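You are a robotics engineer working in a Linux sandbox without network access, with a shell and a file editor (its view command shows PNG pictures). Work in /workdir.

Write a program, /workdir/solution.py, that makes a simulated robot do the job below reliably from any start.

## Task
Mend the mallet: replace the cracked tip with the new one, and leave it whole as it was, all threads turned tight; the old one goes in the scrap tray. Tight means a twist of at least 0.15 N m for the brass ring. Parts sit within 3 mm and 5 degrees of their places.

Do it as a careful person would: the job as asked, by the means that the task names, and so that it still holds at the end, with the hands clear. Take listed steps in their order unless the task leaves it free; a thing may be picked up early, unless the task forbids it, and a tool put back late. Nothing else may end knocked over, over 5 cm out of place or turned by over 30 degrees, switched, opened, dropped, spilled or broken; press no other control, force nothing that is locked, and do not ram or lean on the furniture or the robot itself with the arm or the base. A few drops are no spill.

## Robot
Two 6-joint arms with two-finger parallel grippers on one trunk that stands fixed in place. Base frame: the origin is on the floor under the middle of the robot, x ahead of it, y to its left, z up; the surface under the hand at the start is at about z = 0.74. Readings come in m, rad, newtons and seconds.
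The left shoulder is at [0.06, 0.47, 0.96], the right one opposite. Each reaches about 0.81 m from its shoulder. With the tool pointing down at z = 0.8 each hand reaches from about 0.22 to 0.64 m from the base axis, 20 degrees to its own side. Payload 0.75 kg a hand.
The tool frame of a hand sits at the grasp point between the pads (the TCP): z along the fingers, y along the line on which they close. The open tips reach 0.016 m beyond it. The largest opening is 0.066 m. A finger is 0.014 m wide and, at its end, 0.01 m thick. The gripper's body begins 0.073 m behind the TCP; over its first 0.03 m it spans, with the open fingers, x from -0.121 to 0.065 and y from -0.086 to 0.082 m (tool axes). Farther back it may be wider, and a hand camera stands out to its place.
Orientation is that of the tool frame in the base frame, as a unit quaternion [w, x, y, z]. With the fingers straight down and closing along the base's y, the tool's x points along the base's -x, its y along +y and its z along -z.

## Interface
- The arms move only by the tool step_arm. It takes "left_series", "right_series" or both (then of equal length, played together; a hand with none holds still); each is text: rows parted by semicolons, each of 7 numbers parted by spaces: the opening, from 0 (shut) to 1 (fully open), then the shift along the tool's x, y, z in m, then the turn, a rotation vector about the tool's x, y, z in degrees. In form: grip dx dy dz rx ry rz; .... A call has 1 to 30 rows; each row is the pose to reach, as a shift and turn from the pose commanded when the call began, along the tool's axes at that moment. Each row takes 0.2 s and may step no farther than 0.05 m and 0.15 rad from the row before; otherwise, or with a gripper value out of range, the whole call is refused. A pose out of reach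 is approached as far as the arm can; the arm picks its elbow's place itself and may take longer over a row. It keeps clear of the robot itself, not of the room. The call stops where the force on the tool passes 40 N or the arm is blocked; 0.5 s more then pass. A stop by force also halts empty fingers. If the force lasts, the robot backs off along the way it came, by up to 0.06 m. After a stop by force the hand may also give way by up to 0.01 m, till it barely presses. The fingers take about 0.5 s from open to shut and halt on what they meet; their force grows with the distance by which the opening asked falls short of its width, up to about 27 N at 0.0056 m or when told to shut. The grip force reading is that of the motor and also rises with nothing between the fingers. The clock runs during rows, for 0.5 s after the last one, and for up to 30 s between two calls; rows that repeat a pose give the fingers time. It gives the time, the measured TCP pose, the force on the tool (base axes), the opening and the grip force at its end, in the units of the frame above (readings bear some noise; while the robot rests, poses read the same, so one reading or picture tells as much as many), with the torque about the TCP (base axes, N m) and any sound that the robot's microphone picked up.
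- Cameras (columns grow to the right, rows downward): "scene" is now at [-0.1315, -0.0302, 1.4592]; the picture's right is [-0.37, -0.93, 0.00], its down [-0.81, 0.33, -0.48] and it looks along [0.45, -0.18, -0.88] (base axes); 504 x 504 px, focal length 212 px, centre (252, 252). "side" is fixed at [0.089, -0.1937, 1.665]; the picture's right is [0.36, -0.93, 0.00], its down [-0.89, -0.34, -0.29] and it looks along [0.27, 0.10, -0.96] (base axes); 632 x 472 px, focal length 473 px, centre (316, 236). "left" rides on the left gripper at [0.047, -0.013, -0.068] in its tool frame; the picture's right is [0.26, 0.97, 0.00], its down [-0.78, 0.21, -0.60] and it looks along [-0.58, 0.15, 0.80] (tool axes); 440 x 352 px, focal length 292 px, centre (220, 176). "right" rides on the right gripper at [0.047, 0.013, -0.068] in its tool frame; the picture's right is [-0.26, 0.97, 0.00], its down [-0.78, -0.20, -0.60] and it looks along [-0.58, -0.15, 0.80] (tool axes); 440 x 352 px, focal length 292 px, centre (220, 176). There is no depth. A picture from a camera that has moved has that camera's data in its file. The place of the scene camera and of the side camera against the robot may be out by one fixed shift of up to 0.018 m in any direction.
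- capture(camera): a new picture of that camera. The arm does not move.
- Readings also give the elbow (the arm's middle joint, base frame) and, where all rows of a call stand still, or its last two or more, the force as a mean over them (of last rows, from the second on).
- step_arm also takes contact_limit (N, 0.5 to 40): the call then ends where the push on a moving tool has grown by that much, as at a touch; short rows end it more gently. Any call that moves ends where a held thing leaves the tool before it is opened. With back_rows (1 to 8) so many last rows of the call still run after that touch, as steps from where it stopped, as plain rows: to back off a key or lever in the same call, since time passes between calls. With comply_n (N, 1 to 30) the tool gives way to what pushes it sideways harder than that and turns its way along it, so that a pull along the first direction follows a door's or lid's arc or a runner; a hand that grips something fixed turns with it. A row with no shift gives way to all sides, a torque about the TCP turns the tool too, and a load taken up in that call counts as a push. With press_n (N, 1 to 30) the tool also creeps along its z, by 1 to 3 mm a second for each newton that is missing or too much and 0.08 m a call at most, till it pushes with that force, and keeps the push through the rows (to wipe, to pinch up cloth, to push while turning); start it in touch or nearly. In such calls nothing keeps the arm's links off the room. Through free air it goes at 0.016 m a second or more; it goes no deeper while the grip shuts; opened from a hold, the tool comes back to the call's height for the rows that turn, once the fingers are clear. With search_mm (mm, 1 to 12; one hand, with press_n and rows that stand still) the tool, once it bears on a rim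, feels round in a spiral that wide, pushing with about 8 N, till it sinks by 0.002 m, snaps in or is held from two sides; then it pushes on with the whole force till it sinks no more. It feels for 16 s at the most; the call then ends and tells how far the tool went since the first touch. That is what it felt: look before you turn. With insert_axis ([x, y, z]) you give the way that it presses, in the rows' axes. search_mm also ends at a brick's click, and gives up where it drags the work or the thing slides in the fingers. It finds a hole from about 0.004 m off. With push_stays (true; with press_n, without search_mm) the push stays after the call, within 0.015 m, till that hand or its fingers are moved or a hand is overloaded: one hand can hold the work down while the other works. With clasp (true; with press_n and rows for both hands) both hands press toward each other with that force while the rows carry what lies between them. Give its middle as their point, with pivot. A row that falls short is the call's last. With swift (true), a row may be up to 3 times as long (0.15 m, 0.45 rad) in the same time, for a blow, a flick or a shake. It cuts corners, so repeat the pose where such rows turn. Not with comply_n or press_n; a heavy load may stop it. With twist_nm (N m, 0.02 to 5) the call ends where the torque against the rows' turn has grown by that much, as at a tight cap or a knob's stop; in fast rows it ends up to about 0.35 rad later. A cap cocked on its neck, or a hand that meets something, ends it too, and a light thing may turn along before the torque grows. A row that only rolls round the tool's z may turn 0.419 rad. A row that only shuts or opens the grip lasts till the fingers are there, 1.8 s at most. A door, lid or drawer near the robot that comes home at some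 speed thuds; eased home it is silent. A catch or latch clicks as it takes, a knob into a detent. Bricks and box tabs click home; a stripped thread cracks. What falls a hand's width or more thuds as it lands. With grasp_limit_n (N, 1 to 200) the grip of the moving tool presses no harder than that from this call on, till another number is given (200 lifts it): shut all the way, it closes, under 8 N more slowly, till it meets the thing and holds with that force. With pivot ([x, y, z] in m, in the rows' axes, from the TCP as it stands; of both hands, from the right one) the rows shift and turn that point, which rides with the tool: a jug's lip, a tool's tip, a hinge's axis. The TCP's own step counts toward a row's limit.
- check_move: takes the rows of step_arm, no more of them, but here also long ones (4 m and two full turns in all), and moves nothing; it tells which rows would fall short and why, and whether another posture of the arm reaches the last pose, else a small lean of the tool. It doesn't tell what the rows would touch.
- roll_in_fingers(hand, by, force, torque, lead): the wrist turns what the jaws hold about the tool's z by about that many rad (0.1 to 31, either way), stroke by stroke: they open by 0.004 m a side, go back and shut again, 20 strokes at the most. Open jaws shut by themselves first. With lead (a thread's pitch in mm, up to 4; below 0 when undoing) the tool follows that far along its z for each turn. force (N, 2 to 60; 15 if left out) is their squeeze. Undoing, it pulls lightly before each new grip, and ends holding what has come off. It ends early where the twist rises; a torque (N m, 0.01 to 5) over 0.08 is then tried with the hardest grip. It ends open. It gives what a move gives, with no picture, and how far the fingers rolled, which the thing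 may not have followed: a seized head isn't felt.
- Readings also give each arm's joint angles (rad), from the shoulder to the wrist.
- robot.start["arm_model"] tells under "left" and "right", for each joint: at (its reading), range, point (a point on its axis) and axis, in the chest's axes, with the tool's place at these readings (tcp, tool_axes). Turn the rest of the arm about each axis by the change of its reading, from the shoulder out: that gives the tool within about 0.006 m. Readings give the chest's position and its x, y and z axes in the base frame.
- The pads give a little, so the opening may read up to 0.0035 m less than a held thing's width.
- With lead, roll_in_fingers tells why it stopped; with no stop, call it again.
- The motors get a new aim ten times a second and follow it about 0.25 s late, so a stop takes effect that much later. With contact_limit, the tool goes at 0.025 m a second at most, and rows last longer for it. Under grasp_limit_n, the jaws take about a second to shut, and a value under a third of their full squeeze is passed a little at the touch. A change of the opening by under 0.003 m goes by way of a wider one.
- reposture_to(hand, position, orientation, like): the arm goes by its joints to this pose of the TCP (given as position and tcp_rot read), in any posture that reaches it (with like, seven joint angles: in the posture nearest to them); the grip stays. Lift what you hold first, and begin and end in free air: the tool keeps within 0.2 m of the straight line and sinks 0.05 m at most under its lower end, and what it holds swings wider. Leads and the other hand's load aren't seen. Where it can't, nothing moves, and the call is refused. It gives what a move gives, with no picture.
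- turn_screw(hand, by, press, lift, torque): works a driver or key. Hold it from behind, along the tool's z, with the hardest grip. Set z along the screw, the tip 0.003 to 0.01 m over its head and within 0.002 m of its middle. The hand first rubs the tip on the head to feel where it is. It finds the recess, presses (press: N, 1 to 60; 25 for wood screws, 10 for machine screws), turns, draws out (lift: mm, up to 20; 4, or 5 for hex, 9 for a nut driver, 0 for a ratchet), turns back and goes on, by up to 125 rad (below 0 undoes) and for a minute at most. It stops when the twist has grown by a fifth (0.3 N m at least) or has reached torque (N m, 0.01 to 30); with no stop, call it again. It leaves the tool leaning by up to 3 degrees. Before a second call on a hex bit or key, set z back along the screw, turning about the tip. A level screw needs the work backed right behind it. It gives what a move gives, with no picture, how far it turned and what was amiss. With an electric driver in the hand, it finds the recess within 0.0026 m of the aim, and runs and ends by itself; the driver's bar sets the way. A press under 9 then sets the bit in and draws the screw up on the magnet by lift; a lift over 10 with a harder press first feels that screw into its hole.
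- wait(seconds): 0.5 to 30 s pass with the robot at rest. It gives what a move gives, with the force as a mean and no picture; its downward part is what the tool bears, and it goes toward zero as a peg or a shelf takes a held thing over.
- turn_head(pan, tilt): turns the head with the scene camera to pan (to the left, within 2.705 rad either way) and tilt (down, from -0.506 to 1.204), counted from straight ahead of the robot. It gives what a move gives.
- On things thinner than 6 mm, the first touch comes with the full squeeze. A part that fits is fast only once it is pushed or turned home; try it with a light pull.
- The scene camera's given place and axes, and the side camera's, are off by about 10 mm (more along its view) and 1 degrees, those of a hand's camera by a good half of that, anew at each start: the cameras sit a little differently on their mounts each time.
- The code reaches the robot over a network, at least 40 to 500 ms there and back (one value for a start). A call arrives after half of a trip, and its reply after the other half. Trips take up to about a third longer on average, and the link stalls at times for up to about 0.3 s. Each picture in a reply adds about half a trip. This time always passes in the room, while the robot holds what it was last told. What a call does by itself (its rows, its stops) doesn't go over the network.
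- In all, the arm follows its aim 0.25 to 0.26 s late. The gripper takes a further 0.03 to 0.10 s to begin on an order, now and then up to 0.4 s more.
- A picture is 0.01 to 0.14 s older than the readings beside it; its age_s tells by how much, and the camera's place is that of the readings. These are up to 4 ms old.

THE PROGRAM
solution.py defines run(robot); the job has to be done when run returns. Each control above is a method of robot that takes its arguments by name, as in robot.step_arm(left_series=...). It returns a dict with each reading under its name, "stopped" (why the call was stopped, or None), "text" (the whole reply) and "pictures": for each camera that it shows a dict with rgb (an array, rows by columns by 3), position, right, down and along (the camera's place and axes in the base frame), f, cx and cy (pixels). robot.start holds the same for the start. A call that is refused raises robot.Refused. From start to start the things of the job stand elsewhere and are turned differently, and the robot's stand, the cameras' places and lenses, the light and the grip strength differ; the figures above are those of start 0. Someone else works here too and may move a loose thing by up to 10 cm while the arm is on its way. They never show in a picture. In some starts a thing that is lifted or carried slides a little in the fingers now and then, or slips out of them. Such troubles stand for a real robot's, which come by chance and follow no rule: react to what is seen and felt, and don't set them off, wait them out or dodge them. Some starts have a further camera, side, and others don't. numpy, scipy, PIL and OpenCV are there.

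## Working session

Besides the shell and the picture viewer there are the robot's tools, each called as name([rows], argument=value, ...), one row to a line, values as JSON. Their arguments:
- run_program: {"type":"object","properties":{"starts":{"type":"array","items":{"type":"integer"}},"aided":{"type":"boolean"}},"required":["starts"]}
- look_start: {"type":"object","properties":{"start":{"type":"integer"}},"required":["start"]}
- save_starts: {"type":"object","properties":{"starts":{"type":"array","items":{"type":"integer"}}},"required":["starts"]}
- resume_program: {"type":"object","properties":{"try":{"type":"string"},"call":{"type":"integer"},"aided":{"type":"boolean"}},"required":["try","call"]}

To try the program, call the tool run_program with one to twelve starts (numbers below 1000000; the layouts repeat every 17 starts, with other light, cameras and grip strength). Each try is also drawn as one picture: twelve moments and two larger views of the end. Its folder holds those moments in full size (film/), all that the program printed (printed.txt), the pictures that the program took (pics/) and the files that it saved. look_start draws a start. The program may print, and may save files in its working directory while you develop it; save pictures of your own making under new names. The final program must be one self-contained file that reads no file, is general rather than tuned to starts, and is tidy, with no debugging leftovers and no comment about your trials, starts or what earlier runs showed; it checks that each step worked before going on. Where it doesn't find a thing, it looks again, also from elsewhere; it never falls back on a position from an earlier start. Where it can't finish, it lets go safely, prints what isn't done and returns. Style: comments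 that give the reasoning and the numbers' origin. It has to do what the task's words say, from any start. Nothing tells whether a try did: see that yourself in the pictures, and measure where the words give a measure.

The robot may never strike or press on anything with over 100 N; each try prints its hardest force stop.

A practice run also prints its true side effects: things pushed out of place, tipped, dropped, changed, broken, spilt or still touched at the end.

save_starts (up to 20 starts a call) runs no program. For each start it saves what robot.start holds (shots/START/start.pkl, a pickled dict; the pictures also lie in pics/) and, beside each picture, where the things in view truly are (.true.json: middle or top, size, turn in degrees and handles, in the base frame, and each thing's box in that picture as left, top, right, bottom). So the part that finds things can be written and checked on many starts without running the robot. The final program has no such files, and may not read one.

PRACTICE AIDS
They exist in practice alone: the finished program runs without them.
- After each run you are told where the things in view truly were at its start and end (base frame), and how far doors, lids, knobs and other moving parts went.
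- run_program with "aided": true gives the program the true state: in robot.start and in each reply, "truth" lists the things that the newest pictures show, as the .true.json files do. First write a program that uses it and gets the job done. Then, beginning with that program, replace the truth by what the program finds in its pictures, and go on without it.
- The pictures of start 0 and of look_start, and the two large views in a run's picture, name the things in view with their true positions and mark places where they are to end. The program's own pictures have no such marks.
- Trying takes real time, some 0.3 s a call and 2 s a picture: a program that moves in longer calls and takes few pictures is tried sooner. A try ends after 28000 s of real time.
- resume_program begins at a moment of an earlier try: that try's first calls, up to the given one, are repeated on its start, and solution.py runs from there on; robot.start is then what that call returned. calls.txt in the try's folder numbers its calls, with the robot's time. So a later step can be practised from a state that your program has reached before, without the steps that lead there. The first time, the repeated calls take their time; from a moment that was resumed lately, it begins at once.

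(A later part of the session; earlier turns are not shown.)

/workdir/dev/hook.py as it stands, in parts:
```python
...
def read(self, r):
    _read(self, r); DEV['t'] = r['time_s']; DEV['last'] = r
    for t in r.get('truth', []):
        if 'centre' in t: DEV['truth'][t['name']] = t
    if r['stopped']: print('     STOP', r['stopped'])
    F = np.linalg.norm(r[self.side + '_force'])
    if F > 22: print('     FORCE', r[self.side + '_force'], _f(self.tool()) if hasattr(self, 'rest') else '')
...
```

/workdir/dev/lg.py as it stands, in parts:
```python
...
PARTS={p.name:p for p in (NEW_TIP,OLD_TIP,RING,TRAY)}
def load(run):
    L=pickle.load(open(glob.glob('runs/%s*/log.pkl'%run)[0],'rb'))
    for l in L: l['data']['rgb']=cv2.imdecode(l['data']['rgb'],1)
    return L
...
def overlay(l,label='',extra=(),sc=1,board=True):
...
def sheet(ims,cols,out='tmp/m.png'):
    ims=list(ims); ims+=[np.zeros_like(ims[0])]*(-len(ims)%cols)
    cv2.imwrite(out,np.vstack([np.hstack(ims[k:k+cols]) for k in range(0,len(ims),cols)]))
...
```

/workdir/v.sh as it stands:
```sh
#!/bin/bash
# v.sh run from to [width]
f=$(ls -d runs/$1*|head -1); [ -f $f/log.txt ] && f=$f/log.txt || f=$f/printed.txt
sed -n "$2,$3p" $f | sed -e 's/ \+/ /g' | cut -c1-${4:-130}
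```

run_program(starts=[108,206,211,212,214,217,218,219,220,207,209,216], aided=true)

```text
start 108: the program ran to its end; ended at 541 s after 256 calls; force stops 0; side effects: none; picture: runs/022_start108/film.png
truly, at the start (base frame, m): tip middle [0.32, 0.079, 0.76], turned 15.0 degrees; brass ring middle [0.276, 0.233, 0.805], turned -45.0 degrees; cracked tip middle [0.276, 0.233, 0.813], turned -45.0 degrees; scrap tray top [0.226, 0.315, 0.752], turned -128.0 degrees; mallet leaflet middle [0.506, 0.465, 0.873], turned -53.0 degrees; scrap tray middle [0.226, 0.315, 0.759], turned -128.0 degrees; mallet middle [0.337, 0.172, 0.777], turned -45.0 degrees; mallet work board middle [0.318, 0.219, 0.765], turned -45.0 degrees; crumpled yellow t-shirt middle [0.328, 0.789, 0.767]
truly, at the end (base frame, m): tip middle [0.277, 0.233, 0.813], turned -77.0 degrees; brass ring middle [0.277, 0.233, 0.805], turned -14.0 degrees; cracked tip middle [0.234, 0.319, 0.764], turned -164.0 degrees; scrap tray top [0.227, 0.315, 0.752], turned -128.0 degrees; mallet leaflet middle [0.506, 0.465, 0.873], turned -53.0 degrees; scrap tray middle [0.227, 0.315, 0.759], turned -128.0 degrees; mallet middle [0.338, 0.172, 0.777], turned -45.0 degrees; mallet work board middle [0.319, 0.219, 0.765], turned -45.0 degrees
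540.6 The mallet is mended; the ring bore a twist of 0.50 N m by the reading.

start 206: the program ran to its end; ended at 539 s after 268 calls; force stops 0; side effects: none; picture: runs/022_start206/film.png
truly, at the start (base frame, m): tip middle [0.271, -0.154, 0.76], turned 100.0 degrees; brass ring middle [0.36, -0.08, 0.805], turned -90.0 degrees; cracked tip middle [0.36, -0.08, 0.813], turned -90.0 degrees; scrap tray top [0.45, -0.058, 0.752], turned -126.0 degrees; mallet middle [0.36, -0.167, 0.777], turned -90.0 degrees; mallet work board middle [0.38, -0.12, 0.765], turned -90.0 degrees; scrap tray middle [0.45, -0.058, 0.759], turned -126.0 degrees; mallet leaflet middle [0.681, -0.222, 0.873], turned -93.0 degrees
truly, at the end (base frame, m): tip middle [0.36, -0.08, 0.813], turned 141.0 degrees; brass ring middle [0.36, -0.08, 0.805], turned 15.0 degrees; cracked tip middle [0.459, -0.055, 0.764], turned -135.0 degrees; scrap tray top [0.45, -0.057, 0.752], turned -126.0 degrees; black two-by-four brick middle [0.37, 0.479, 0.746], turned -88.0 degrees; black two-by-four brick middle [0.324, 0.514, 0.746], turned 88.0 degrees; black two-by-four brick middle [0.274, 0.512, 0.746], turned -90.0 degrees; black two-by-four brick middle [0.376, 0.545, 0.746], turned 86.0 degrees; folded yellow t-shirt middle [0.37, -0.605, 0.771], turned -89.0 degrees; black two-by-six brick middle [0.324, 0.591, 0.746], turned -91.0 degrees; black two-by-six brick middle [0.274, 0.588, 0.746], turned 92.0 degrees; folded yellow t-shirt middle [0.38, -0.601, 0.75], turned -91.0 degrees; yellow two-by-two brick middle [0.373, 0.603, 0.746], turned 95.0 degrees; mallet middle [0.36, -0.167, 0.777], turned -90.0 degrees; mallet work board middle [0.38, -0.119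, 0.765], turned -90.0 degrees
538.5 The mallet is mended; the ring bore a twist of 0.48 N m by the reading.

start 211: the program ran to its end; ended at 611 s after 288 calls; force stops 0; side effects: none; picture: runs/022_start211/film.png
truly, at the start (base frame, m): tip middle [0.417, -0.062, 0.76], turned 16.0 degrees; brass ring middle [0.46, 0.07, 0.805], turned -90.0 degrees; cracked tip middle [0.46, 0.07, 0.813], turned -90.0 degrees; scrap tray top [0.517, 0.152, 0.752], turned -173.0 degrees; mallet middle [0.46, -0.017, 0.777], turned -90.0 degrees; mallet work board middle [0.48, 0.03, 0.765], turned -90.0 degrees; scrap tray middle [0.517, 0.152, 0.759], turned -173.0 degrees; folded yellow t-shirt middle [0.47, -0.455, 0.771], turned -89.0 degrees; folded yellow t-shirt middle [0.48, -0.451, 0.75], turned -91.0 degrees
truly, at the end (base frame, m): tip middle [0.46, 0.07, 0.813], turned -18.0 degrees; brass ring middle [0.46, 0.07, 0.805], turned 2.0 degrees; cracked tip middle [0.523, 0.149, 0.764], turned 161.0 degrees; scrap tray top [0.517, 0.152, 0.752], turned -173.0 degrees; folded yellow t-shirt middle [0.47, -0.455, 0.771], turned -89.0 degrees; folded yellow t-shirt middle [0.48, -0.451, 0.75], turned -91.0 degrees; scrap tray middle [0.517, 0.152, 0.759], turned -173.0 degrees
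371.6 Setback: the left arm was stopped: stopped in row 6 (left hand): the held thing left the tool; the commanded pose is now the measured one.
611.2 The mallet is mended; the ring bore a twist of 0.56 N m by the reading.

start 212: the program ran to its end; ended at 511 s after 273 calls; force stops 0; side effects: none; picture: runs/022_start212/film.png
truly, at the start (base frame, m): tip middle [0.526, -0.034, 0.76], turned 138.0 degrees; brass ring middle [0.46, -0.03, 0.805], turned -90.0 degrees; cracked tip middle [0.46, -0.03, 0.813], turned -90.0 degrees; scrap tray top [0.386, 0.012, 0.752], turned -88.0 degrees; scrap tray middle [0.386, 0.012, 0.759], turned -88.0 degrees; mallet middle [0.46, -0.117, 0.777], turned -90.0 degrees; mallet work board middle [0.48, -0.07, 0.765], turned -90.0 degrees
truly, at the end (base frame, m): tip middle [0.461, -0.031, 0.813], turned 137.0 degrees; brass ring middle [0.461, -0.031, 0.805], turned -112.0 degrees; cracked tip middle [0.393, 0.015, 0.764], turned -112.0 degrees; scrap tray top [0.386, 0.011, 0.752], turned -88.0 degrees; black two-by-four brick middle [0.373, 0.562, 0.746], turned -90.0 degrees; folded yellow t-shirt middle [0.47, -0.554, 0.771], turned -89.0 degrees; black two-by-four brick middle [0.424, 0.564, 0.746], turned 88.0 degrees; black two-by-four brick middle [0.47, 0.529, 0.746], turned -88.0 degrees; folded yellow t-shirt middle [0.48, -0.55, 0.75], turned -91.0 degrees; black two-by-four brick middle [0.475, 0.595, 0.746], turned 86.0 degrees; black two-by-six brick middle [0.424, 0.641, 0.746], turned -91.0 degrees; mallet middle [0.461, -0.118, 0.777], turned -90.0 degrees
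511.4 The mallet is mended; the ring bore a twist of 0.51 N m by the reading.

start 214: the program ran to its end; ended at 575 s after 284 calls; force stops 0; side effects: none; picture: runs/022_start214/film.png
truly, at the start (base frame, m): tip middle [0.471, -0.06, 0.76], turned -59.0 degrees; brass ring middle [0.41, 0.02, 0.805], turned -90.0 degrees; cracked tip middle [0.41, 0.02, 0.813], turned -90.0 degrees; scrap tray top [0.494, 0.069, 0.752], turned -7.0 degrees; mallet middle [0.41, -0.067, 0.777], turned -90.0 degrees; scrap tray middle [0.494, 0.069, 0.759], turned -7.0 degrees; mallet work board middle [0.43, -0.02, 0.765], turned -90.0 degrees; folded yellow t-shirt middle [0.42, -0.505, 0.771], turned -89.0 degrees
truly, at the end (base frame, m): tip middle [0.411, 0.018, 0.813], turned -88.0 degrees; brass ring middle [0.411, 0.018, 0.805], turned -67.0 degrees; cracked tip middle [0.514, 0.064, 0.764], turned -124.0 degrees; scrap tray top [0.495, 0.068, 0.752], turned -7.0 degrees; folded yellow t-shirt middle [0.42, -0.505, 0.771], turned -89.0 degrees; folded yellow t-shirt middle [0.43, -0.501, 0.75], turned -91.0 degrees; black two-by-four brick middle [0.42, 0.579, 0.746], turned -88.0 degrees; black two-by-four brick middle [0.324, 0.612, 0.746], turned -90.0 degrees; black two-by-four brick middle [0.374, 0.614, 0.746], turned 88.0 degrees; black two-by-four brick middle [0.426, 0.645, 0.746], turned 86.0 degrees; black two-by-six brick middle [0.324, 0.688, 0.746], turned 92.0 degrees; black two-by-six brick middle [0.374, 0.691, 0.746], turned -91.0 degrees; yellow two-by-two brick middle [0.423, 0.703, 0.746], turned 95.0 degrees
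574.7 The mallet is mended; the ring bore a twist of 0.45 N m by the reading.

start 217: the program ran to its end; ended at 1775 s after 800 calls; force stops 0; side effects: none; picture: runs/022_start217/film.png
truly, at the start (base frame, m): tip middle [0.313, -0.058, 0.76], turned -85.0 degrees; brass ring middle [0.41, 0.02, 0.805], turned -90.0 degrees; cracked tip middle [0.41, 0.02, 0.813], turned -90.0 degrees; scrap tray top [0.431, 0.104, 0.752], turned -22.0 degrees; mallet middle [0.41, -0.067, 0.777], turned -90.0 degrees; mallet work board middle [0.43, -0.02, 0.765], turned -90.0 degrees; scrap tray middle [0.431, 0.104, 0.759], turned -22.0 degrees
truly, at the end (base frame, m): tip middle [0.313, -0.058, 0.76], turned -85.0 degrees; brass ring middle [0.375, 0.078, 0.766], turned 88.0 degrees; cracked tip middle [0.409, 0.02, 0.813], turned -88.0 degrees; scrap tray top [0.431, 0.104, 0.752], turned -22.0 degrees; folded yellow t-shirt middle [0.42, -0.505, 0.771], turned -89.0 degrees; folded yellow t-shirt middle [0.43, -0.501, 0.75], turned -91.0 degrees; black two-by-four brick middle [0.42, 0.579, 0.746], turned -88.0 degrees; black two-by-four brick middle [0.324, 0.612, 0.746], turned -90.0 degrees; black two-by-four brick middle [0.374, 0.614, 0.746], turned 88.0 degrees; black two-by-four brick middle [0.426, 0.645, 0.746], turned 86.0 degrees; black two-by-six brick middle [0.324, 0.688, 0.746], turned 92.0 degrees; scrap tray middle [0.431, 0.104, 0.759], turned -22.0 degrees; black two-by-six brick middle [0.374, 0.691, 0.746], turned -91.0 degrees
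193.2 Setback: the left arm was stopped: stopped in row 13 (left hand): the held thing left the tool; the commanded pose is now the measured one.
324.2 Setback: the brass ring is not to be found.
451.6 Setback: the brass ring is not to be found.
578.5 Setback: the brass ring is not to be found.
709.2 Setback: the brass ring is not to be found.
850.9 Setback: the brass ring is not to be found.
980.1 Setback: the brass ring is not to be found.
1105.1 Setback: the brass ring is not to be found.
1236.8 Setback: the brass ring is not to be found.
1374.6 Setback: the brass ring is not to be found.
1501.5 Setback: the brass ring is not to be found.
1627.0 Setback: the brass ring is not to be found.
1766.8 Setback: the brass ring is not to be found.
1775.2 Not done: taking the ring off, and what comes after it.

start 218: the program ran to its end; ended at 579 s after 280 calls; force stops 0; side effects: none; picture: runs/022_start218/film.png
truly, at the start (base frame, m): tip middle [0.332, -0.045, 0.76], turned -112.0 degrees; brass ring middle [0.41, -0.03, 0.805], turned -90.0 degrees; cracked tip middle [0.41, -0.03, 0.813], turned -90.0 degrees; scrap tray top [0.416, 0.057, 0.752], turned 76.0 degrees; mallet middle [0.41, -0.117, 0.777], turned -90.0 degrees; mallet work board middle [0.43, -0.07, 0.765], turned -90.0 degrees; scrap tray middle [0.416, 0.057, 0.759], turned 76.0 degrees; mallet leaflet middle [0.722, -0.174, 0.873], turned -103.0 degrees; folded yellow t-shirt middle [0.42, -0.555, 0.771], turned -89.0 degrees
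truly, at the end (base frame, m): tip middle [0.408, -0.032, 0.813], turned -59.0 degrees; brass ring middle [0.408, -0.032, 0.805], turned -64.0 degrees; cracked tip middle [0.419, 0.056, 0.764], turned -73.0 degrees; scrap tray top [0.413, 0.055, 0.752], turned 77.0 degrees; folded yellow t-shirt middle [0.42, -0.555, 0.771], turned -89.0 degrees; folded yellow t-shirt middle [0.43, -0.55, 0.75], turned -91.0 degrees; black two-by-four brick middle [0.323, 0.562, 0.746], turned -90.0 degrees; black two-by-four brick middle [0.42, 0.529, 0.746], turned -88.0 degrees; black two-by-four brick middle [0.374, 0.564, 0.746], turned 88.0 degrees; black two-by-four brick middle [0.425, 0.595, 0.746], turned 86.0 degrees; black two-by-six brick middle [0.324, 0.638, 0.746], turned 92.0 degrees; black two-by-six brick middle [0.374, 0.641, 0.746], turned -91.0 degrees; mallet middle [0.409, -0.119, 0.777], turned -90.0 degrees
357.9 Setback: the brass ring is not where it was.
579.0 The mallet is mended; the ring bore a twist of 0.46 N m by the reading.

start 219: the program ran to its end; ended at 628 s after 274 calls; force stops 0; side effects: none; picture: runs/022_start219/film.png
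truly, at the start (base frame, m): tip middle [0.272, -0.032, 0.751], turned -97.0 degrees; brass ring middle [0.41, 0.02, 0.805], turned -90.0 degrees; cracked tip middle [0.41, 0.02, 0.813], turned -90.0 degrees; scrap tray top [0.453, 0.104, 0.752], turned -19.0 degrees; mallet middle [0.41, -0.067, 0.777], turned -90.0 degrees; mallet work board middle [0.43, -0.02, 0.765], turned -90.0 degrees; scrap tray middle [0.453, 0.104, 0.759], turned -19.0 degrees
truly, at the end (base frame, m): tip middle [0.41, 0.018, 0.813], turned 46.0 degrees; brass ring middle [0.411, 0.018, 0.805], turned -60.0 degrees; cracked tip middle [0.461, 0.099, 0.764], turned -84.0 degrees; scrap tray top [0.453, 0.102, 0.752], turned -19.0 degrees; folded yellow t-shirt middle [0.42, -0.505, 0.771], turned -89.0 degrees; folded yellow t-shirt middle [0.43, -0.5, 0.75], turned -91.0 degrees; black two-by-four brick middle [0.323, 0.612, 0.746], turned -90.0 degrees; black two-by-six brick middle [0.324, 0.688, 0.746], turned 92.0 degrees; black two-by-six brick middle [0.374, 0.691, 0.746], turned -91.0 degrees; scrap tray middle [0.453, 0.102, 0.759], turned -19.0 degrees
627.4 The mallet is mended; the ring bore a twist of 0.49 N m by the reading.

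start 220: the program ran to its end; ended at 546 s after 274 calls; force stops 0; side effects: none; picture: runs/022_start220/film.png
truly, at the start (base frame, m): tip middle [0.47, -0.037, 0.76], turned 42.0 degrees; brass ring middle [0.41, 0.02, 0.805], turned -90.0 degrees; cracked tip middle [0.41, 0.02, 0.813], turned -90.0 degrees; scrap tray top [0.486, 0.075, 0.752], turned 93.0 degrees; mallet middle [0.41, -0.067, 0.777], turned -90.0 degrees; mallet work board middle [0.43, -0.02, 0.765], turned -90.0 degrees; scrap tray middle [0.486, 0.075, 0.759], turned 93.0 degrees; mallet leaflet middle [0.752, -0.059, 0.873], turned -93.0 degrees; folded yellow t-shirt middle [0.42, -0.505, 0.771], turned -89.0 degrees; folded yellow t-shirt middle [0.43, -0.5, 0.75], turned -91.0 degrees
truly, at the end (base frame, m): tip middle [0.411, 0.019, 0.813], turned 19.0 degrees; brass ring middle [0.411, 0.019, 0.805], turned -75.0 degrees; cracked tip middle [0.494, 0.074, 0.764], turned 134.0 degrees; scrap tray top [0.486, 0.074, 0.752], turned 93.0 degrees; folded yellow t-shirt middle [0.42, -0.505, 0.771], turned -89.0 degrees; folded yellow t-shirt middle [0.43, -0.5, 0.75], turned -91.0 degrees; black two-by-four brick middle [0.42, 0.579, 0.746], turned -88.0 degrees; black two-by-four brick middle [0.323, 0.612, 0.746], turned -90.0 degrees; black two-by-four brick middle [0.374, 0.614, 0.746], turned 88.0 degrees; black two-by-four brick middle [0.425, 0.645, 0.746], turned 86.0 degrees; black two-by-six brick middle [0.324, 0.688, 0.746], turned 92.0 degrees; black two-by-six brick middle [0.374, 0.691, 0.746], turned -91.0 degrees
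545.9 The mallet is mended; the ring bore a twist of 0.47 N m by the reading.

start 207: the program ran to its end; ended at 517 s after 253 calls; force stops 0; side effects: none; picture: runs/022_start207/film.png
truly, at the start (base frame, m): tip middle [0.276, -0.043, 0.76], turned 174.0 degrees; brass ring middle [0.36, 0.02, 0.805], turned -90.0 degrees; cracked tip middle [0.36, 0.02, 0.813], turned -90.0 degrees; scrap tray top [0.447, 0.038, 0.752], turned 177.0 degrees; scrap tray middle [0.447, 0.038, 0.759], turned 177.0 degrees; mallet middle [0.36, -0.067, 0.777], turned -90.0 degrees; mallet work board middle [0.38, -0.02, 0.765], turned -90.0 degrees; mallet leaflet middle [0.651, -0.12, 0.873], turned -98.0 degrees
truly, at the end (base frame, m): tip middle [0.36, 0.02, 0.813], turned -159.0 degrees; brass ring middle [0.36, 0.02, 0.805], turned -65.0 degrees; cracked tip middle [0.458, 0.038, 0.764], turned 150.0 degrees; scrap tray top [0.447, 0.038, 0.752], turned 177.0 degrees; folded yellow t-shirt middle [0.37, -0.505, 0.771], turned -89.0 degrees; folded yellow t-shirt middle [0.38, -0.501, 0.75], turned -91.0 degrees; black two-by-four brick middle [0.37, 0.579, 0.746], turned -88.0 degrees; black two-by-four brick middle [0.324, 0.614, 0.746], turned 88.0 degrees; black two-by-four brick middle [0.274, 0.612, 0.746], turned -90.0 degrees; black two-by-four brick middle [0.376, 0.645, 0.746], turned 86.0 degrees; black two-by-six brick middle [0.274, 0.688, 0.746], turned 92.0 degrees; black two-by-six brick middle [0.324, 0.691, 0.746], turned -91.0 degrees; crumpled yellow t-shirt middle [0.638, -0.487, 0.773]
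517.4 The mallet is mended; the ring bore a twist of 0.53 N m by the reading.

start 209: the program ran to its end; ended at 577 s after 293 calls; force stops 0; side effects: none; picture: runs/022_start209/film.png
truly, at the start (base frame, m): tip middle [0.458, -0.025, 0.76], turned -27.0 degrees; brass ring middle [0.41, 0.02, 0.805], turned -90.0 degrees; cracked tip middle [0.41, 0.02, 0.813], turned -90.0 degrees; scrap tray top [0.322, -0.035, 0.752], turned 6.0 degrees; mallet middle [0.41, -0.067, 0.777], turned -90.0 degrees; mallet work board middle [0.43, -0.02, 0.765], turned -90.0 degrees; scrap tray middle [0.322, -0.035, 0.759], turned 6.0 degrees
truly, at the end (base frame, m): tip middle [0.412, 0.018, 0.813], turned -147.0 degrees; brass ring middle [0.411, 0.018, 0.805], turned -61.0 degrees; cracked tip middle [0.332, -0.037, 0.764], turned -61.0 degrees; scrap tray top [0.323, -0.036, 0.752], turned 6.0 degrees; folded yellow t-shirt middle [0.42, -0.505, 0.771], turned -89.0 degrees; folded yellow t-shirt middle [0.43, -0.501, 0.75], turned -91.0 degrees; black two-by-four brick middle [0.42, 0.579, 0.746], turned -88.0 degrees; black two-by-four brick middle [0.324, 0.612, 0.746], turned -90.0 degrees; black two-by-four brick middle [0.374, 0.614, 0.746], turned 88.0 degrees; black two-by-four brick middle [0.426, 0.645, 0.746], turned 86.0 degrees; black two-by-six brick middle [0.324, 0.688, 0.746], turned 92.0 degrees; black two-by-six brick middle [0.374, 0.691, 0.746], turned -91.0 degrees
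576.9 The mallet is mended; the ring bore a twist of 0.48 N m by the reading.

start 216: the program ran to its end; ended at 655 s after 292 calls; force stops 0; side effects: none; picture: runs/022_start216/film.png
truly, at the start (base frame, m): tip middle [0.277, -0.103, 0.76], turned 81.0 degrees; brass ring middle [0.36, -0.13, 0.805], turned -90.0 degrees; cracked tip middle [0.36, -0.13, 0.813], turned -90.0 degrees; scrap tray top [0.34, -0.02, 0.752], turned -90.0 degrees; scrap tray middle [0.34, -0.02, 0.759], turned -90.0 degrees; mallet middle [0.36, -0.217, 0.777], turned -90.0 degrees; mallet work board middle [0.38, -0.17, 0.765], turned -90.0 degrees; folded yellow t-shirt middle [0.37, -0.655, 0.771], turned -89.0 degrees; mallet leaflet middle [0.699, -0.266, 0.873], turned -103.0 degrees; folded yellow t-shirt middle [0.38, -0.651, 0.75], turned -91.0 degrees
truly, at the end (base frame, m): tip middle [0.361, -0.129, 0.813], turned 52.0 degrees; brass ring middle [0.361, -0.129, 0.805], turned 178.0 degrees; cracked tip middle [0.349, -0.017, 0.764], turned -1.0 degrees; scrap tray top [0.341, -0.019, 0.752], turned -90.0 degrees; black two-by-four brick middle [0.37, 0.429, 0.746], turned -88.0 degrees; black two-by-four brick middle [0.324, 0.464, 0.746], turned 88.0 degrees; black two-by-four brick middle [0.274, 0.462, 0.746], turned -90.0 degrees; black two-by-four brick middle [0.376, 0.495, 0.746], turned 86.0 degrees; black two-by-six brick middle [0.324, 0.541, 0.746], turned -91.0 degrees; black two-by-six brick middle [0.274, 0.538, 0.746], turned 92.0 degrees; yellow two-by-two brick middle [0.373, 0.553, 0.746], turned 95.0 degrees; mallet middle [0.361, -0.216, 0.777], turned -90.0 degrees; folded yellow t-shirt middle [0.37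, -0.655, 0.771], turned -89.0 degrees; mallet work board middle [0.381, -0.169, 0.765], turned -90.0 degrees; folded yellow t-shirt middle [0.38, -0.651, 0.75], turned -91.0 degrees
181.7 Setback: the right arm was stopped: stopped in row 7 (right hand): the held thing left the tool; the commanded pose is now the measured one.
200.6 Setback: what is on the stud cannot be told.
218.0 Setback: what is on the stud cannot be told.
655.1 The mallet is mended; the ring bore a twist of 0.51 N m by the reading.
```

```bash
cd /workdir; grep -n "ring_is_free" runs/022_start217/log.txt; n=$(grep -n "ring_is_free" runs/022_start217/log.txt | head -1 | cut -d: -f1); ./v.sh 022_start217 $n $((n+48)) 170; echo; n=$(grep -n "ring_is_free" runs/022_start216/log.txt | head -1 | cut -d: -f1); ./v.sh 022_start216 $n $((n+40)) 200
```

```text
44: 186  ring_is_free -> True 
 186 ring_is_free -> True 
 189 look#12 <-0.9 -1.7 103.5 t179> 0.93 [0.3 0.5 0.5] [0.1 0.0 0.0] 
 fits brass 0.88/0.85 held <-0.2 0.1 14.5 t179> moved [ 0.5 -1.8] 
 STOP stopped in row 13 (left hand): the held thing left the tool; the commanded pose is now the measured one
 193 put_down (-120 -70 0) [0.0000] -> EXC Setback('the left arm was stopped: stopped in row 13 (left hand): the held thing left the tool; the commanded pose is now the m
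 193 take_ring_off -> EXC Setback('the left arm was stopped: stopped in row 13 (left hand): the held thing left the tool; the commanded pose is now the measured one') ## 
Setback: the left arm was stopped: stopped in row 13 (left hand): the held thing left the tool; the commanded pose is now the measured one.
 199 look#13 <-3.0 -17.5 140.7 t180> 1.00 [-0.2 0.2 0.1] [ 0.1 -0.0 -0.1] 
 199 recover -> None 
 203 look#14 <1.4 -0.9 104.2 t180> 1.00 [-0.0 -0.0 -0.3] [-0.0 -0.0 0.0] 
 208 look#15 <0.5 -0.2 104.6 t180> 0.93 [-0.2 0.7 -0.0] [0.0 0.0 0.0] 
 fits brass 0.34/0.18/0.14 crack 0.78/0.93/0.96 new t 0.80/0.00/0.00 reces 0.55 => [cracked tip,<-0.4 -0.5 53.3 t0>] ## brass [-58 -35 18] t52 | crack [ 0 -1 65] t0 | tip
 213 look#16 <-92.7 -44.0 140.0 t180> 0.90 [-0.3 0.4 -0.4] [ 0.0 0.1 -0.1] 
 sight brass ring 0.57<-52.5 -38.6 18.4 t90>
 218 look#17 <-59.5 -55.6 140.4 t180> 0.93 [-0.1 0.2 -0.2] [ 0.0 -0.0 -0.0] 
 sight brass ring 0.65<-59.5 -30.6 0.1 t0>
 218 confirm brass ring <-73.4 -45.1 0.0 t0> -> None 
 fits brass 0.20/0.22/0.23 brass 0.58/0.91/0.61 brass 0.50/0.50/0.83
 223 look#18 <0.2 0.3 187.6 t180> 0.94 [-0.6 0.3 -0.3] [-0.0 0.0 0.1] 
 sight brass ring
 227 look#19 <-0.2 0.3 194.6 t180> 1.00 [-0.2 0.4 -0.1] [ 0.0 -0.0 -0.0] 
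 sight brass ring 0.46<-62.2 -20.6 22.3 t90>
 230 look#20 <-61.9 -48.9 137.0 t180> 0.95 [-0.2 0.3 0.0] [ 0.1 0.0 -0.1] 
 sight brass ring 0.61<-59.3 -30.9 -0.0 t0>
 234 look#21 <-79.6 -29.8 138.9 t180> 0.95 [-0.5 0.4 -0.2] [-0.1 0.0 0.0] 
 sight brass ring 0.54<-52.7 -38.9 18.3 t90>
 234 confirm brass ring <-62.2 -20.6 22.3 t90> -> None 
 fits brass 0.31/0.59/0.69 brass 0.43/0.81/0.49 brass 0.53/0.63/0.88
 241 look#22 <-0.7 3.1 184.5 t180> 1.00 [-0.0 0.5 -5.3] [-0.1 0.3 0.2] 
 sight brass ring 0.65<-63.6 -34.4 0.1 t0>
 244 look#23 <-1.8 2.0 192.0 t180> 0.98 [ 0.2 -0.2 0.8] [0.0 0.0 0.0] 
 sight brass ring 0.55<-57.8 -30.3 18.3 t90>
 250 look#24 <-59.6 -58.9 139.3 t180> 0.94 [ 0.1 0.3 -0.2] [ 0.1 0.0 -0.1] 
 sight brass ring 0.65<-59.2 -31.1 14.0 t180>
 254 look#25 <-78.8 -30.4 139.8 t180> 0.94 [-0.1 1.4 -0.1] [ 0.2 -0.0 -0.0] 
 sight brass ring 0.49<-63.4 -31.3 18.4 t90>
 254 confirm brass ring <-57.8 -30.3 18.3 t90> -> None 
 fits brass 0.50/0.67/0.75 brass 0.45/0.90/0.55 brass 0.47/0.62/0.85
 260 look#26 <1.1 1.3 189.5 t180> 0.97 [-0.4 0.3 0.1] [-0.0 0.1 0.1] 
 sight brass ring 0.78<-56.8 -39.3 18.3 t90>
 263 look#27 <0.5 1.6 191.6 t180> 0.98 [-0.2 0.8 -0.4] [0.0 0.1 0.0] 
 sight brass ring 0.59<-60.7 -30.7 18.4 t90>
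 268 look#28 <140.6 0.0 190.1 t150> 1.00 [-0.6 0.4 -0.6] [-0.0 0.1 -0.0] 
 sight brass ring
 271 look#29 <140.5 0.3 187.2 t150> 0.97 [-0.0 0.2 -0.6] [-0.0 0.0 0.1] 
 sight brass ring
 274 look#30 <140.3 0.1 186.7 t150> 0.79 [-0.5 0.5 -0.7] [0.0 0.1 0.1] 
 sight brass ring
 278 look#31 <139.3 -0.3 181.6 t151> 0.87 [ 0.3 0.0 -0.9] [ 0.1 0.0 -0.1] 

 178 ring_is_free -> True 
 STOP stopped in row 7 (right hand): the held thing left the tool; the commanded pose is now the measured one
 181 take_ring_off -> EXC Setback('the right arm was stopped: stopped in row 7 (right hand): the held thing left the tool; the commanded pose is now the measured one') ## brass [-1 1 71] t23 | crack [
Setback: the right arm was stopped: stopped in row 7 (right hand): the held thing left the tool; the commanded pose is now the measured one.
 190 look#12 <22.4 -6.8 142.8 t180> 0.78 [0.9 0.9 0.1] [ 0.1 -0.0 0.1] 
 190 recover -> None 
 194 look#13 <-2.1 1.2 104.8 t180> 0.98 [-1.2 0.7 0.2] [0.2 0.1 0.1] 
 200 look#14 <-1.4 0.9 104.1 t180> 0.93 [-0.4 1.2 -0.4] [0.1 0.0 0.1] 
 fits brass 0.44/0.81/0.70 crack 0.25/0.35/0.52 new t 0.35/0.62/0.42 reces 0.17 => [None,None] ## brass [-1 1 71] t23 | crack [ 0 -1 65] t0 | tip [-27 -83 12] t0 | scrap [-110 -20 11] t0 | malle [87 0
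Setback: what is on the stud cannot be told.
 208 look#15 <6.4 -19.4 141.2 t180> 1.00 [-0.9 -0.3 0.6] [-0.1 0.0 0.0] 
 208 recover -> None 
 212 look#16 <-1.0 0.8 106.0 t180> 0.99 [-0.3 -0.3 -0.2] [-0.0 -0.0 0.1] 
 218 look#17 <-0.7 1.3 106.0 t180> 0.96 [ 0.7 0.7 -0.4] [ 0.1 -0.0 -0.0] 
 fits brass 0.49/0.80/0.79 crack 0.19/0.36/0.46 new t 0.29/0.62/0.47 reces 0.27 => [None,None] ## brass [-1 1 71] t23 | crack [ 0 -1 65] t0 | tip [-27 -83 12] t0 | scrap [-110 -20 11] t0 | malle [87 0
Setback: what is on the stud cannot be told.
 225 look#18 <17.6 -4.0 139.1 t180> 0.99 [-0.6 1.8 -0.0] [ 0.2 0.1 -0.0] 
 225 recover -> None 
 230 look#19 <0.0 1.6 104.2 t180> 0.99 [0.4 0.7 0.1] [ 0.0 -0.1 0.0] 
 236 look#20 <-2.1 0.8 104.1 t180> 0.88 [-1.4 0.6 0.4] [0.1 0.0 0.0] 
 fits brass 0.65/0.81/0.70 crack 0.28/0.29/0.70 new t 0.26/0.63/0.28 reces 0.30 => [brass ring,<-0.2 0.6 60.9 t1>] ## brass [-1 1 71] t23 | crack [ 0 -1 65] t0 | tip [-27 -83 12] t0 | scrap [-110 -20 
 242 look#21 <-0.7 1.4 85.5 t180> 0.83 [-0.8 0.4 -0.2] [0.0 0.3 0.0] 
 fits brass 0.51/0.69 <-0.1 0.1 63.1 t0>
 245 settle <-0.1 0.1 77.1 t180> [ 0.8 -0.4 1.5] 4s bias [ 1.1 1.0 -3.8]
 247 grip_ring 0.0609 2.8000 -> <-0.1 0.1 63.1 t0> ## brass [-1 1 71] t23 | crack [ 0 -1 65] t0 | tip [-27 -83 12] t0 | scrap [-110 -20 11] t0 | malle [87 0 29] t0 | board [0.38, -0.17] -90.0
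 257 roll -5.60 -> -2.79 twist 0.11 z 80.3 w 36.7
 260 ring_is_free -> True 
 263 look#22 <-1.4 2.6 104.0 t180> 1.00 [-0.5 0.3 -0.4] [ 0.1 0.1 -0.0] 
 fits brass 0.55/0.84 brass 0.34/0.64 brass 0.43/0.62 brass 0.53/0.80 brass 0.18/0.64 brass 0.29/0.53 brass 0.24/0.48 brass 0.38/0.78 brass 0.45/0.69 brass 0.23/0.72 brass 0.26/0.69 brass 0.37/0.70 he
 271 look#23 <1.5 90.4 45.2 t173> 0.57 [0.8 1.2 0.3] [ 0.1 -0.1 0.0] UNTIED
 fits brass 0.57/0.85 brass 0.54/0.86 brass 0.29/0.65 brass 0.52/0.79 brass 0.55/0.88 brass 0.12/0.57 brass 0.26/0.57 brass 0.39/0.76 brass 0.27/0.69 brass 0.26/0.74 brass 0.30/0.71 brass 0.27/0.64 he
 274 settle <-1.0 89.5 22.0 t170> [-1.2 0.6 0.9] 3s bias [ 0.6 0.6 -2.8]
 276 lower <-1.0 89.5 17.0 t170> -> 0.0013 
 281 let_go -> None ## brass [-5 93 7] t0 | crack [-1 1 65] t0 | tip [-27 -83 12] t0 | scrap [-110 -20 11] t0 | malle [86 0 29] t0 | board [0.38, -0.17] -90.0
 281 put_down (0 90 0) [0.0000] -> None 
 281 take_ring_off -> None ## brass [-5 93 7] t0 | crack [-1 1 65] t0 | tip [-27 -83 12] t0 | scrap [-110 -20 11] t0 | malle [86 0 29] t0 | board [0.38, -0.17] -90.0
 288 look#24 <0.1 0.7 104.5 t180> 1.00 [-1.3 0.4 0.0] [0.1 0.1 0.0] 
 294 look#25 <0.3 1.3 104.6 t180> 0.94 [ 0.4 0.7 -0.6] [0.0 0.0 0.0] 
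 fits brass 0.36/0.16/0.18 crack 0.85/0.94/0.92 new t 0.85/0.00/0.01 reces 0.39 => [cracked tip,<-0.4 0.6 53.2 t1>] ## brass [-5 93 7] t0 | crack [-1 1 65] t0 | tip [-27 -83 12] t0 | scrap [-110 -20 1
 294 plan cracked tip <-0.4 0.6 53.2 t1> (-110 -14 4) [0.0000,1.7453,-1.7453,3.1416] [left,right] -> [right,<-0.5 0.7 80.3 t180>] 
 305 look#26 <-2.2 2.5 122.2 t179> 0.98 [-1.5 -0.4 0.2] [0.0 0.1 0.0] 
```

```bash
cd /workdir; cat > tmp/v2.py <<'E'
exec(open('dev/lg.py').read().split("if __name__")[0])
ims=[]
for a in sys.argv[1:]:
    run,ids=a.split(':'); L=load(run)
    ims+=[overlay(L[int(i)],'%s #%s'%(run[9:],i),[(PARTS[L[int(i)]['load']],L[int(i)]['tool']@L[int(i)]['held'])] if L[int(i)]['load'] else []) for i in ids.split(',')]
sheet(ims,3)
E
python3 tmp/v2.py 022_start217:16,17,18 022_start216:13,14,22; n=$(grep -n "STOP" runs/022_start211/log.txt | head -1 | cut -d: -f1); ./v.sh 022_start211 $((n-6)) $((n+22)) 200; grep -h "held <" runs/022_*/log.txt | sed -e 's/.*fits//' -e 's/\(brass\|crack\|new t\) [0-9.\/]* /./g' | awk '{print}' | grep -v "^ \.held" | head -40
```

```text
 354 plan brass ring <-80.4 -51.7 0.1 t1> (0 0 55) [0.0000] [left,right] -> [left,<-80.4 -51.7 17.3 t180>] 
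 363 look#38 <-81.2 -52.3 57.5 t180> 0.83 [-0.1 -0.2 0.1] [-0.0 0.1 -0.0] 
 fits brass 0.96/0.92 <-80.9 -50.6 -0.6 t1>
 366 settle <-80.8 -50.5 16.6 t180> [-0.1 -0.1 0.7] 1s bias [ 0.0 -0.8 -1.3]
 366 look#39 <-80.2 -50.7 17.3 t180> 0.17 [ 0.7 -0.1 0.1] [ 0.0 -0.0 -0.1] UNTIED
 fits brass 0.94/0.96 <-80.7 -49.9 -0.5 t1>
 STOP stopped in row 6 (left hand): the held thing left the tool; the commanded pose is now the measured one
 371 pick brass ring (0 0 55) [0.0000] -> EXC Setback('the left arm was stopped: stopped in row 6 (left hand): the held thing left the tool; the commanded pose is now the measured one') ## brass [-78 
 371 set_ring_on -> EXC Setback('the left arm was stopped: stopped in row 6 (left hand): the held thing left the tool; the commanded pose is now the measured one') ## brass [-78 -50 7] t0 | crack [-80
Setback: the left arm was stopped: stopped in row 6 (left hand): the held thing left the tool; the commanded pose is now the measured one.
 379 look#40 <-4.3 -20.7 144.5 t180> 1.00 [1.2 0.8 0.3] [-0.0 -0.2 0.1] 
 379 recover -> None 
 382 look#41 <-1.2 2.8 103.7 t180> 0.99 [ 0.2 -0.5 -0.4] [-0.1 0.1 -0.0] 
 388 look#42 <-2.4 1.1 104.2 t180> 1.00 [-0.3 -1.0 1.6] [-0.1 0.1 -0.0] 
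 fits brass 0.26/0.71/0.66 crack 0.50/0.03/0.00 new t 0.90/0.99/0.98 reces 0.30 => [new tip,<-0.6 0.1 52.8 t1>] ## brass [-78 -50 7] t0 | crack [-80 64 16] t0 | tip [-1 0 65] t0 | scrap [-82 57 11] t0
 393 look#43 <-99.0 -50.8 139.9 t180> 0.95 [-0.0 -1.3 -0.0] [ 0.1 -0.0 -0.2] 
 sight brass ring 0.87<-78.1 -50.1 -0.1 t0>
 398 look#44 <-76.6 -71.6 140.5 t180> 1.00 [ 0.3 -0.5 0.1] [ 0.0 0.0 -0.1] 
 sight brass ring 0.87<-77.9 -50.0 -0.2 t0>
 398 confirm brass ring <-78.2 -48.5 0.0 t0> -> <-78.0 -50.0 -0.3 t1> 
 fits brass 0.93/0.90/0.91 brass 0.94/0.90/0.91 brass 0.92/0.90/0.90
 398 find brass ring -> <-78.0 -50.0 -0.3 t1> 
 402 look#45 <-78.5 -71.3 140.5 t180> 1.00 [ 0.1 -0.4 -0.2] [ 0.0 0.0 -0.1] 
 sight brass ring 0.88<-77.9 -50.1 -0.2 t0>
 407 look#46 <-97.5 -50.5 141.1 t180> 0.95 [-0.2 -0.7 -0.4] [-0.1 0.0 0.0] 
 sight brass ring 0.87<-78.3 -49.9 -0.2 t0>
 407 confirm brass ring <-78.0 -50.0 -0.3 t1> -> <-78.0 -49.9 -0.9 t1> 
 fits brass 0.94/0.90/0.92 brass 0.94/0.90/0.92 brass 0.94/0.90/0.91
 407 find brass ring -> <-78.0 -49.9 -0.9 t1> 
 ............held <-0.4 0.3 14.0 t178> moved [ 0.6 -0.7] 
 .........held <-5.9 -0.2 26.0 t179> moved [-4.9 -0.1] 
 ..held <-4.7 0.3 28.6 t178> moved [-2.7  1.8] 
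 ........held <0.3 -0.2 14.0 t180> moved [ 0.5 -4.8] 
 ............held <-0.3 0.1 14.6 t179> moved [ 1.1 -0.6] 
 ..held <0.5 0.1 30.3 t170> moved [-1.4  1.8] 
 ............held <-1.2 -0.2 13.9 t173> moved [-1.4 -1.9] 
 ............held <-1.4 -0.5 13.7 t170> moved [-0.2 -0.3] 
```

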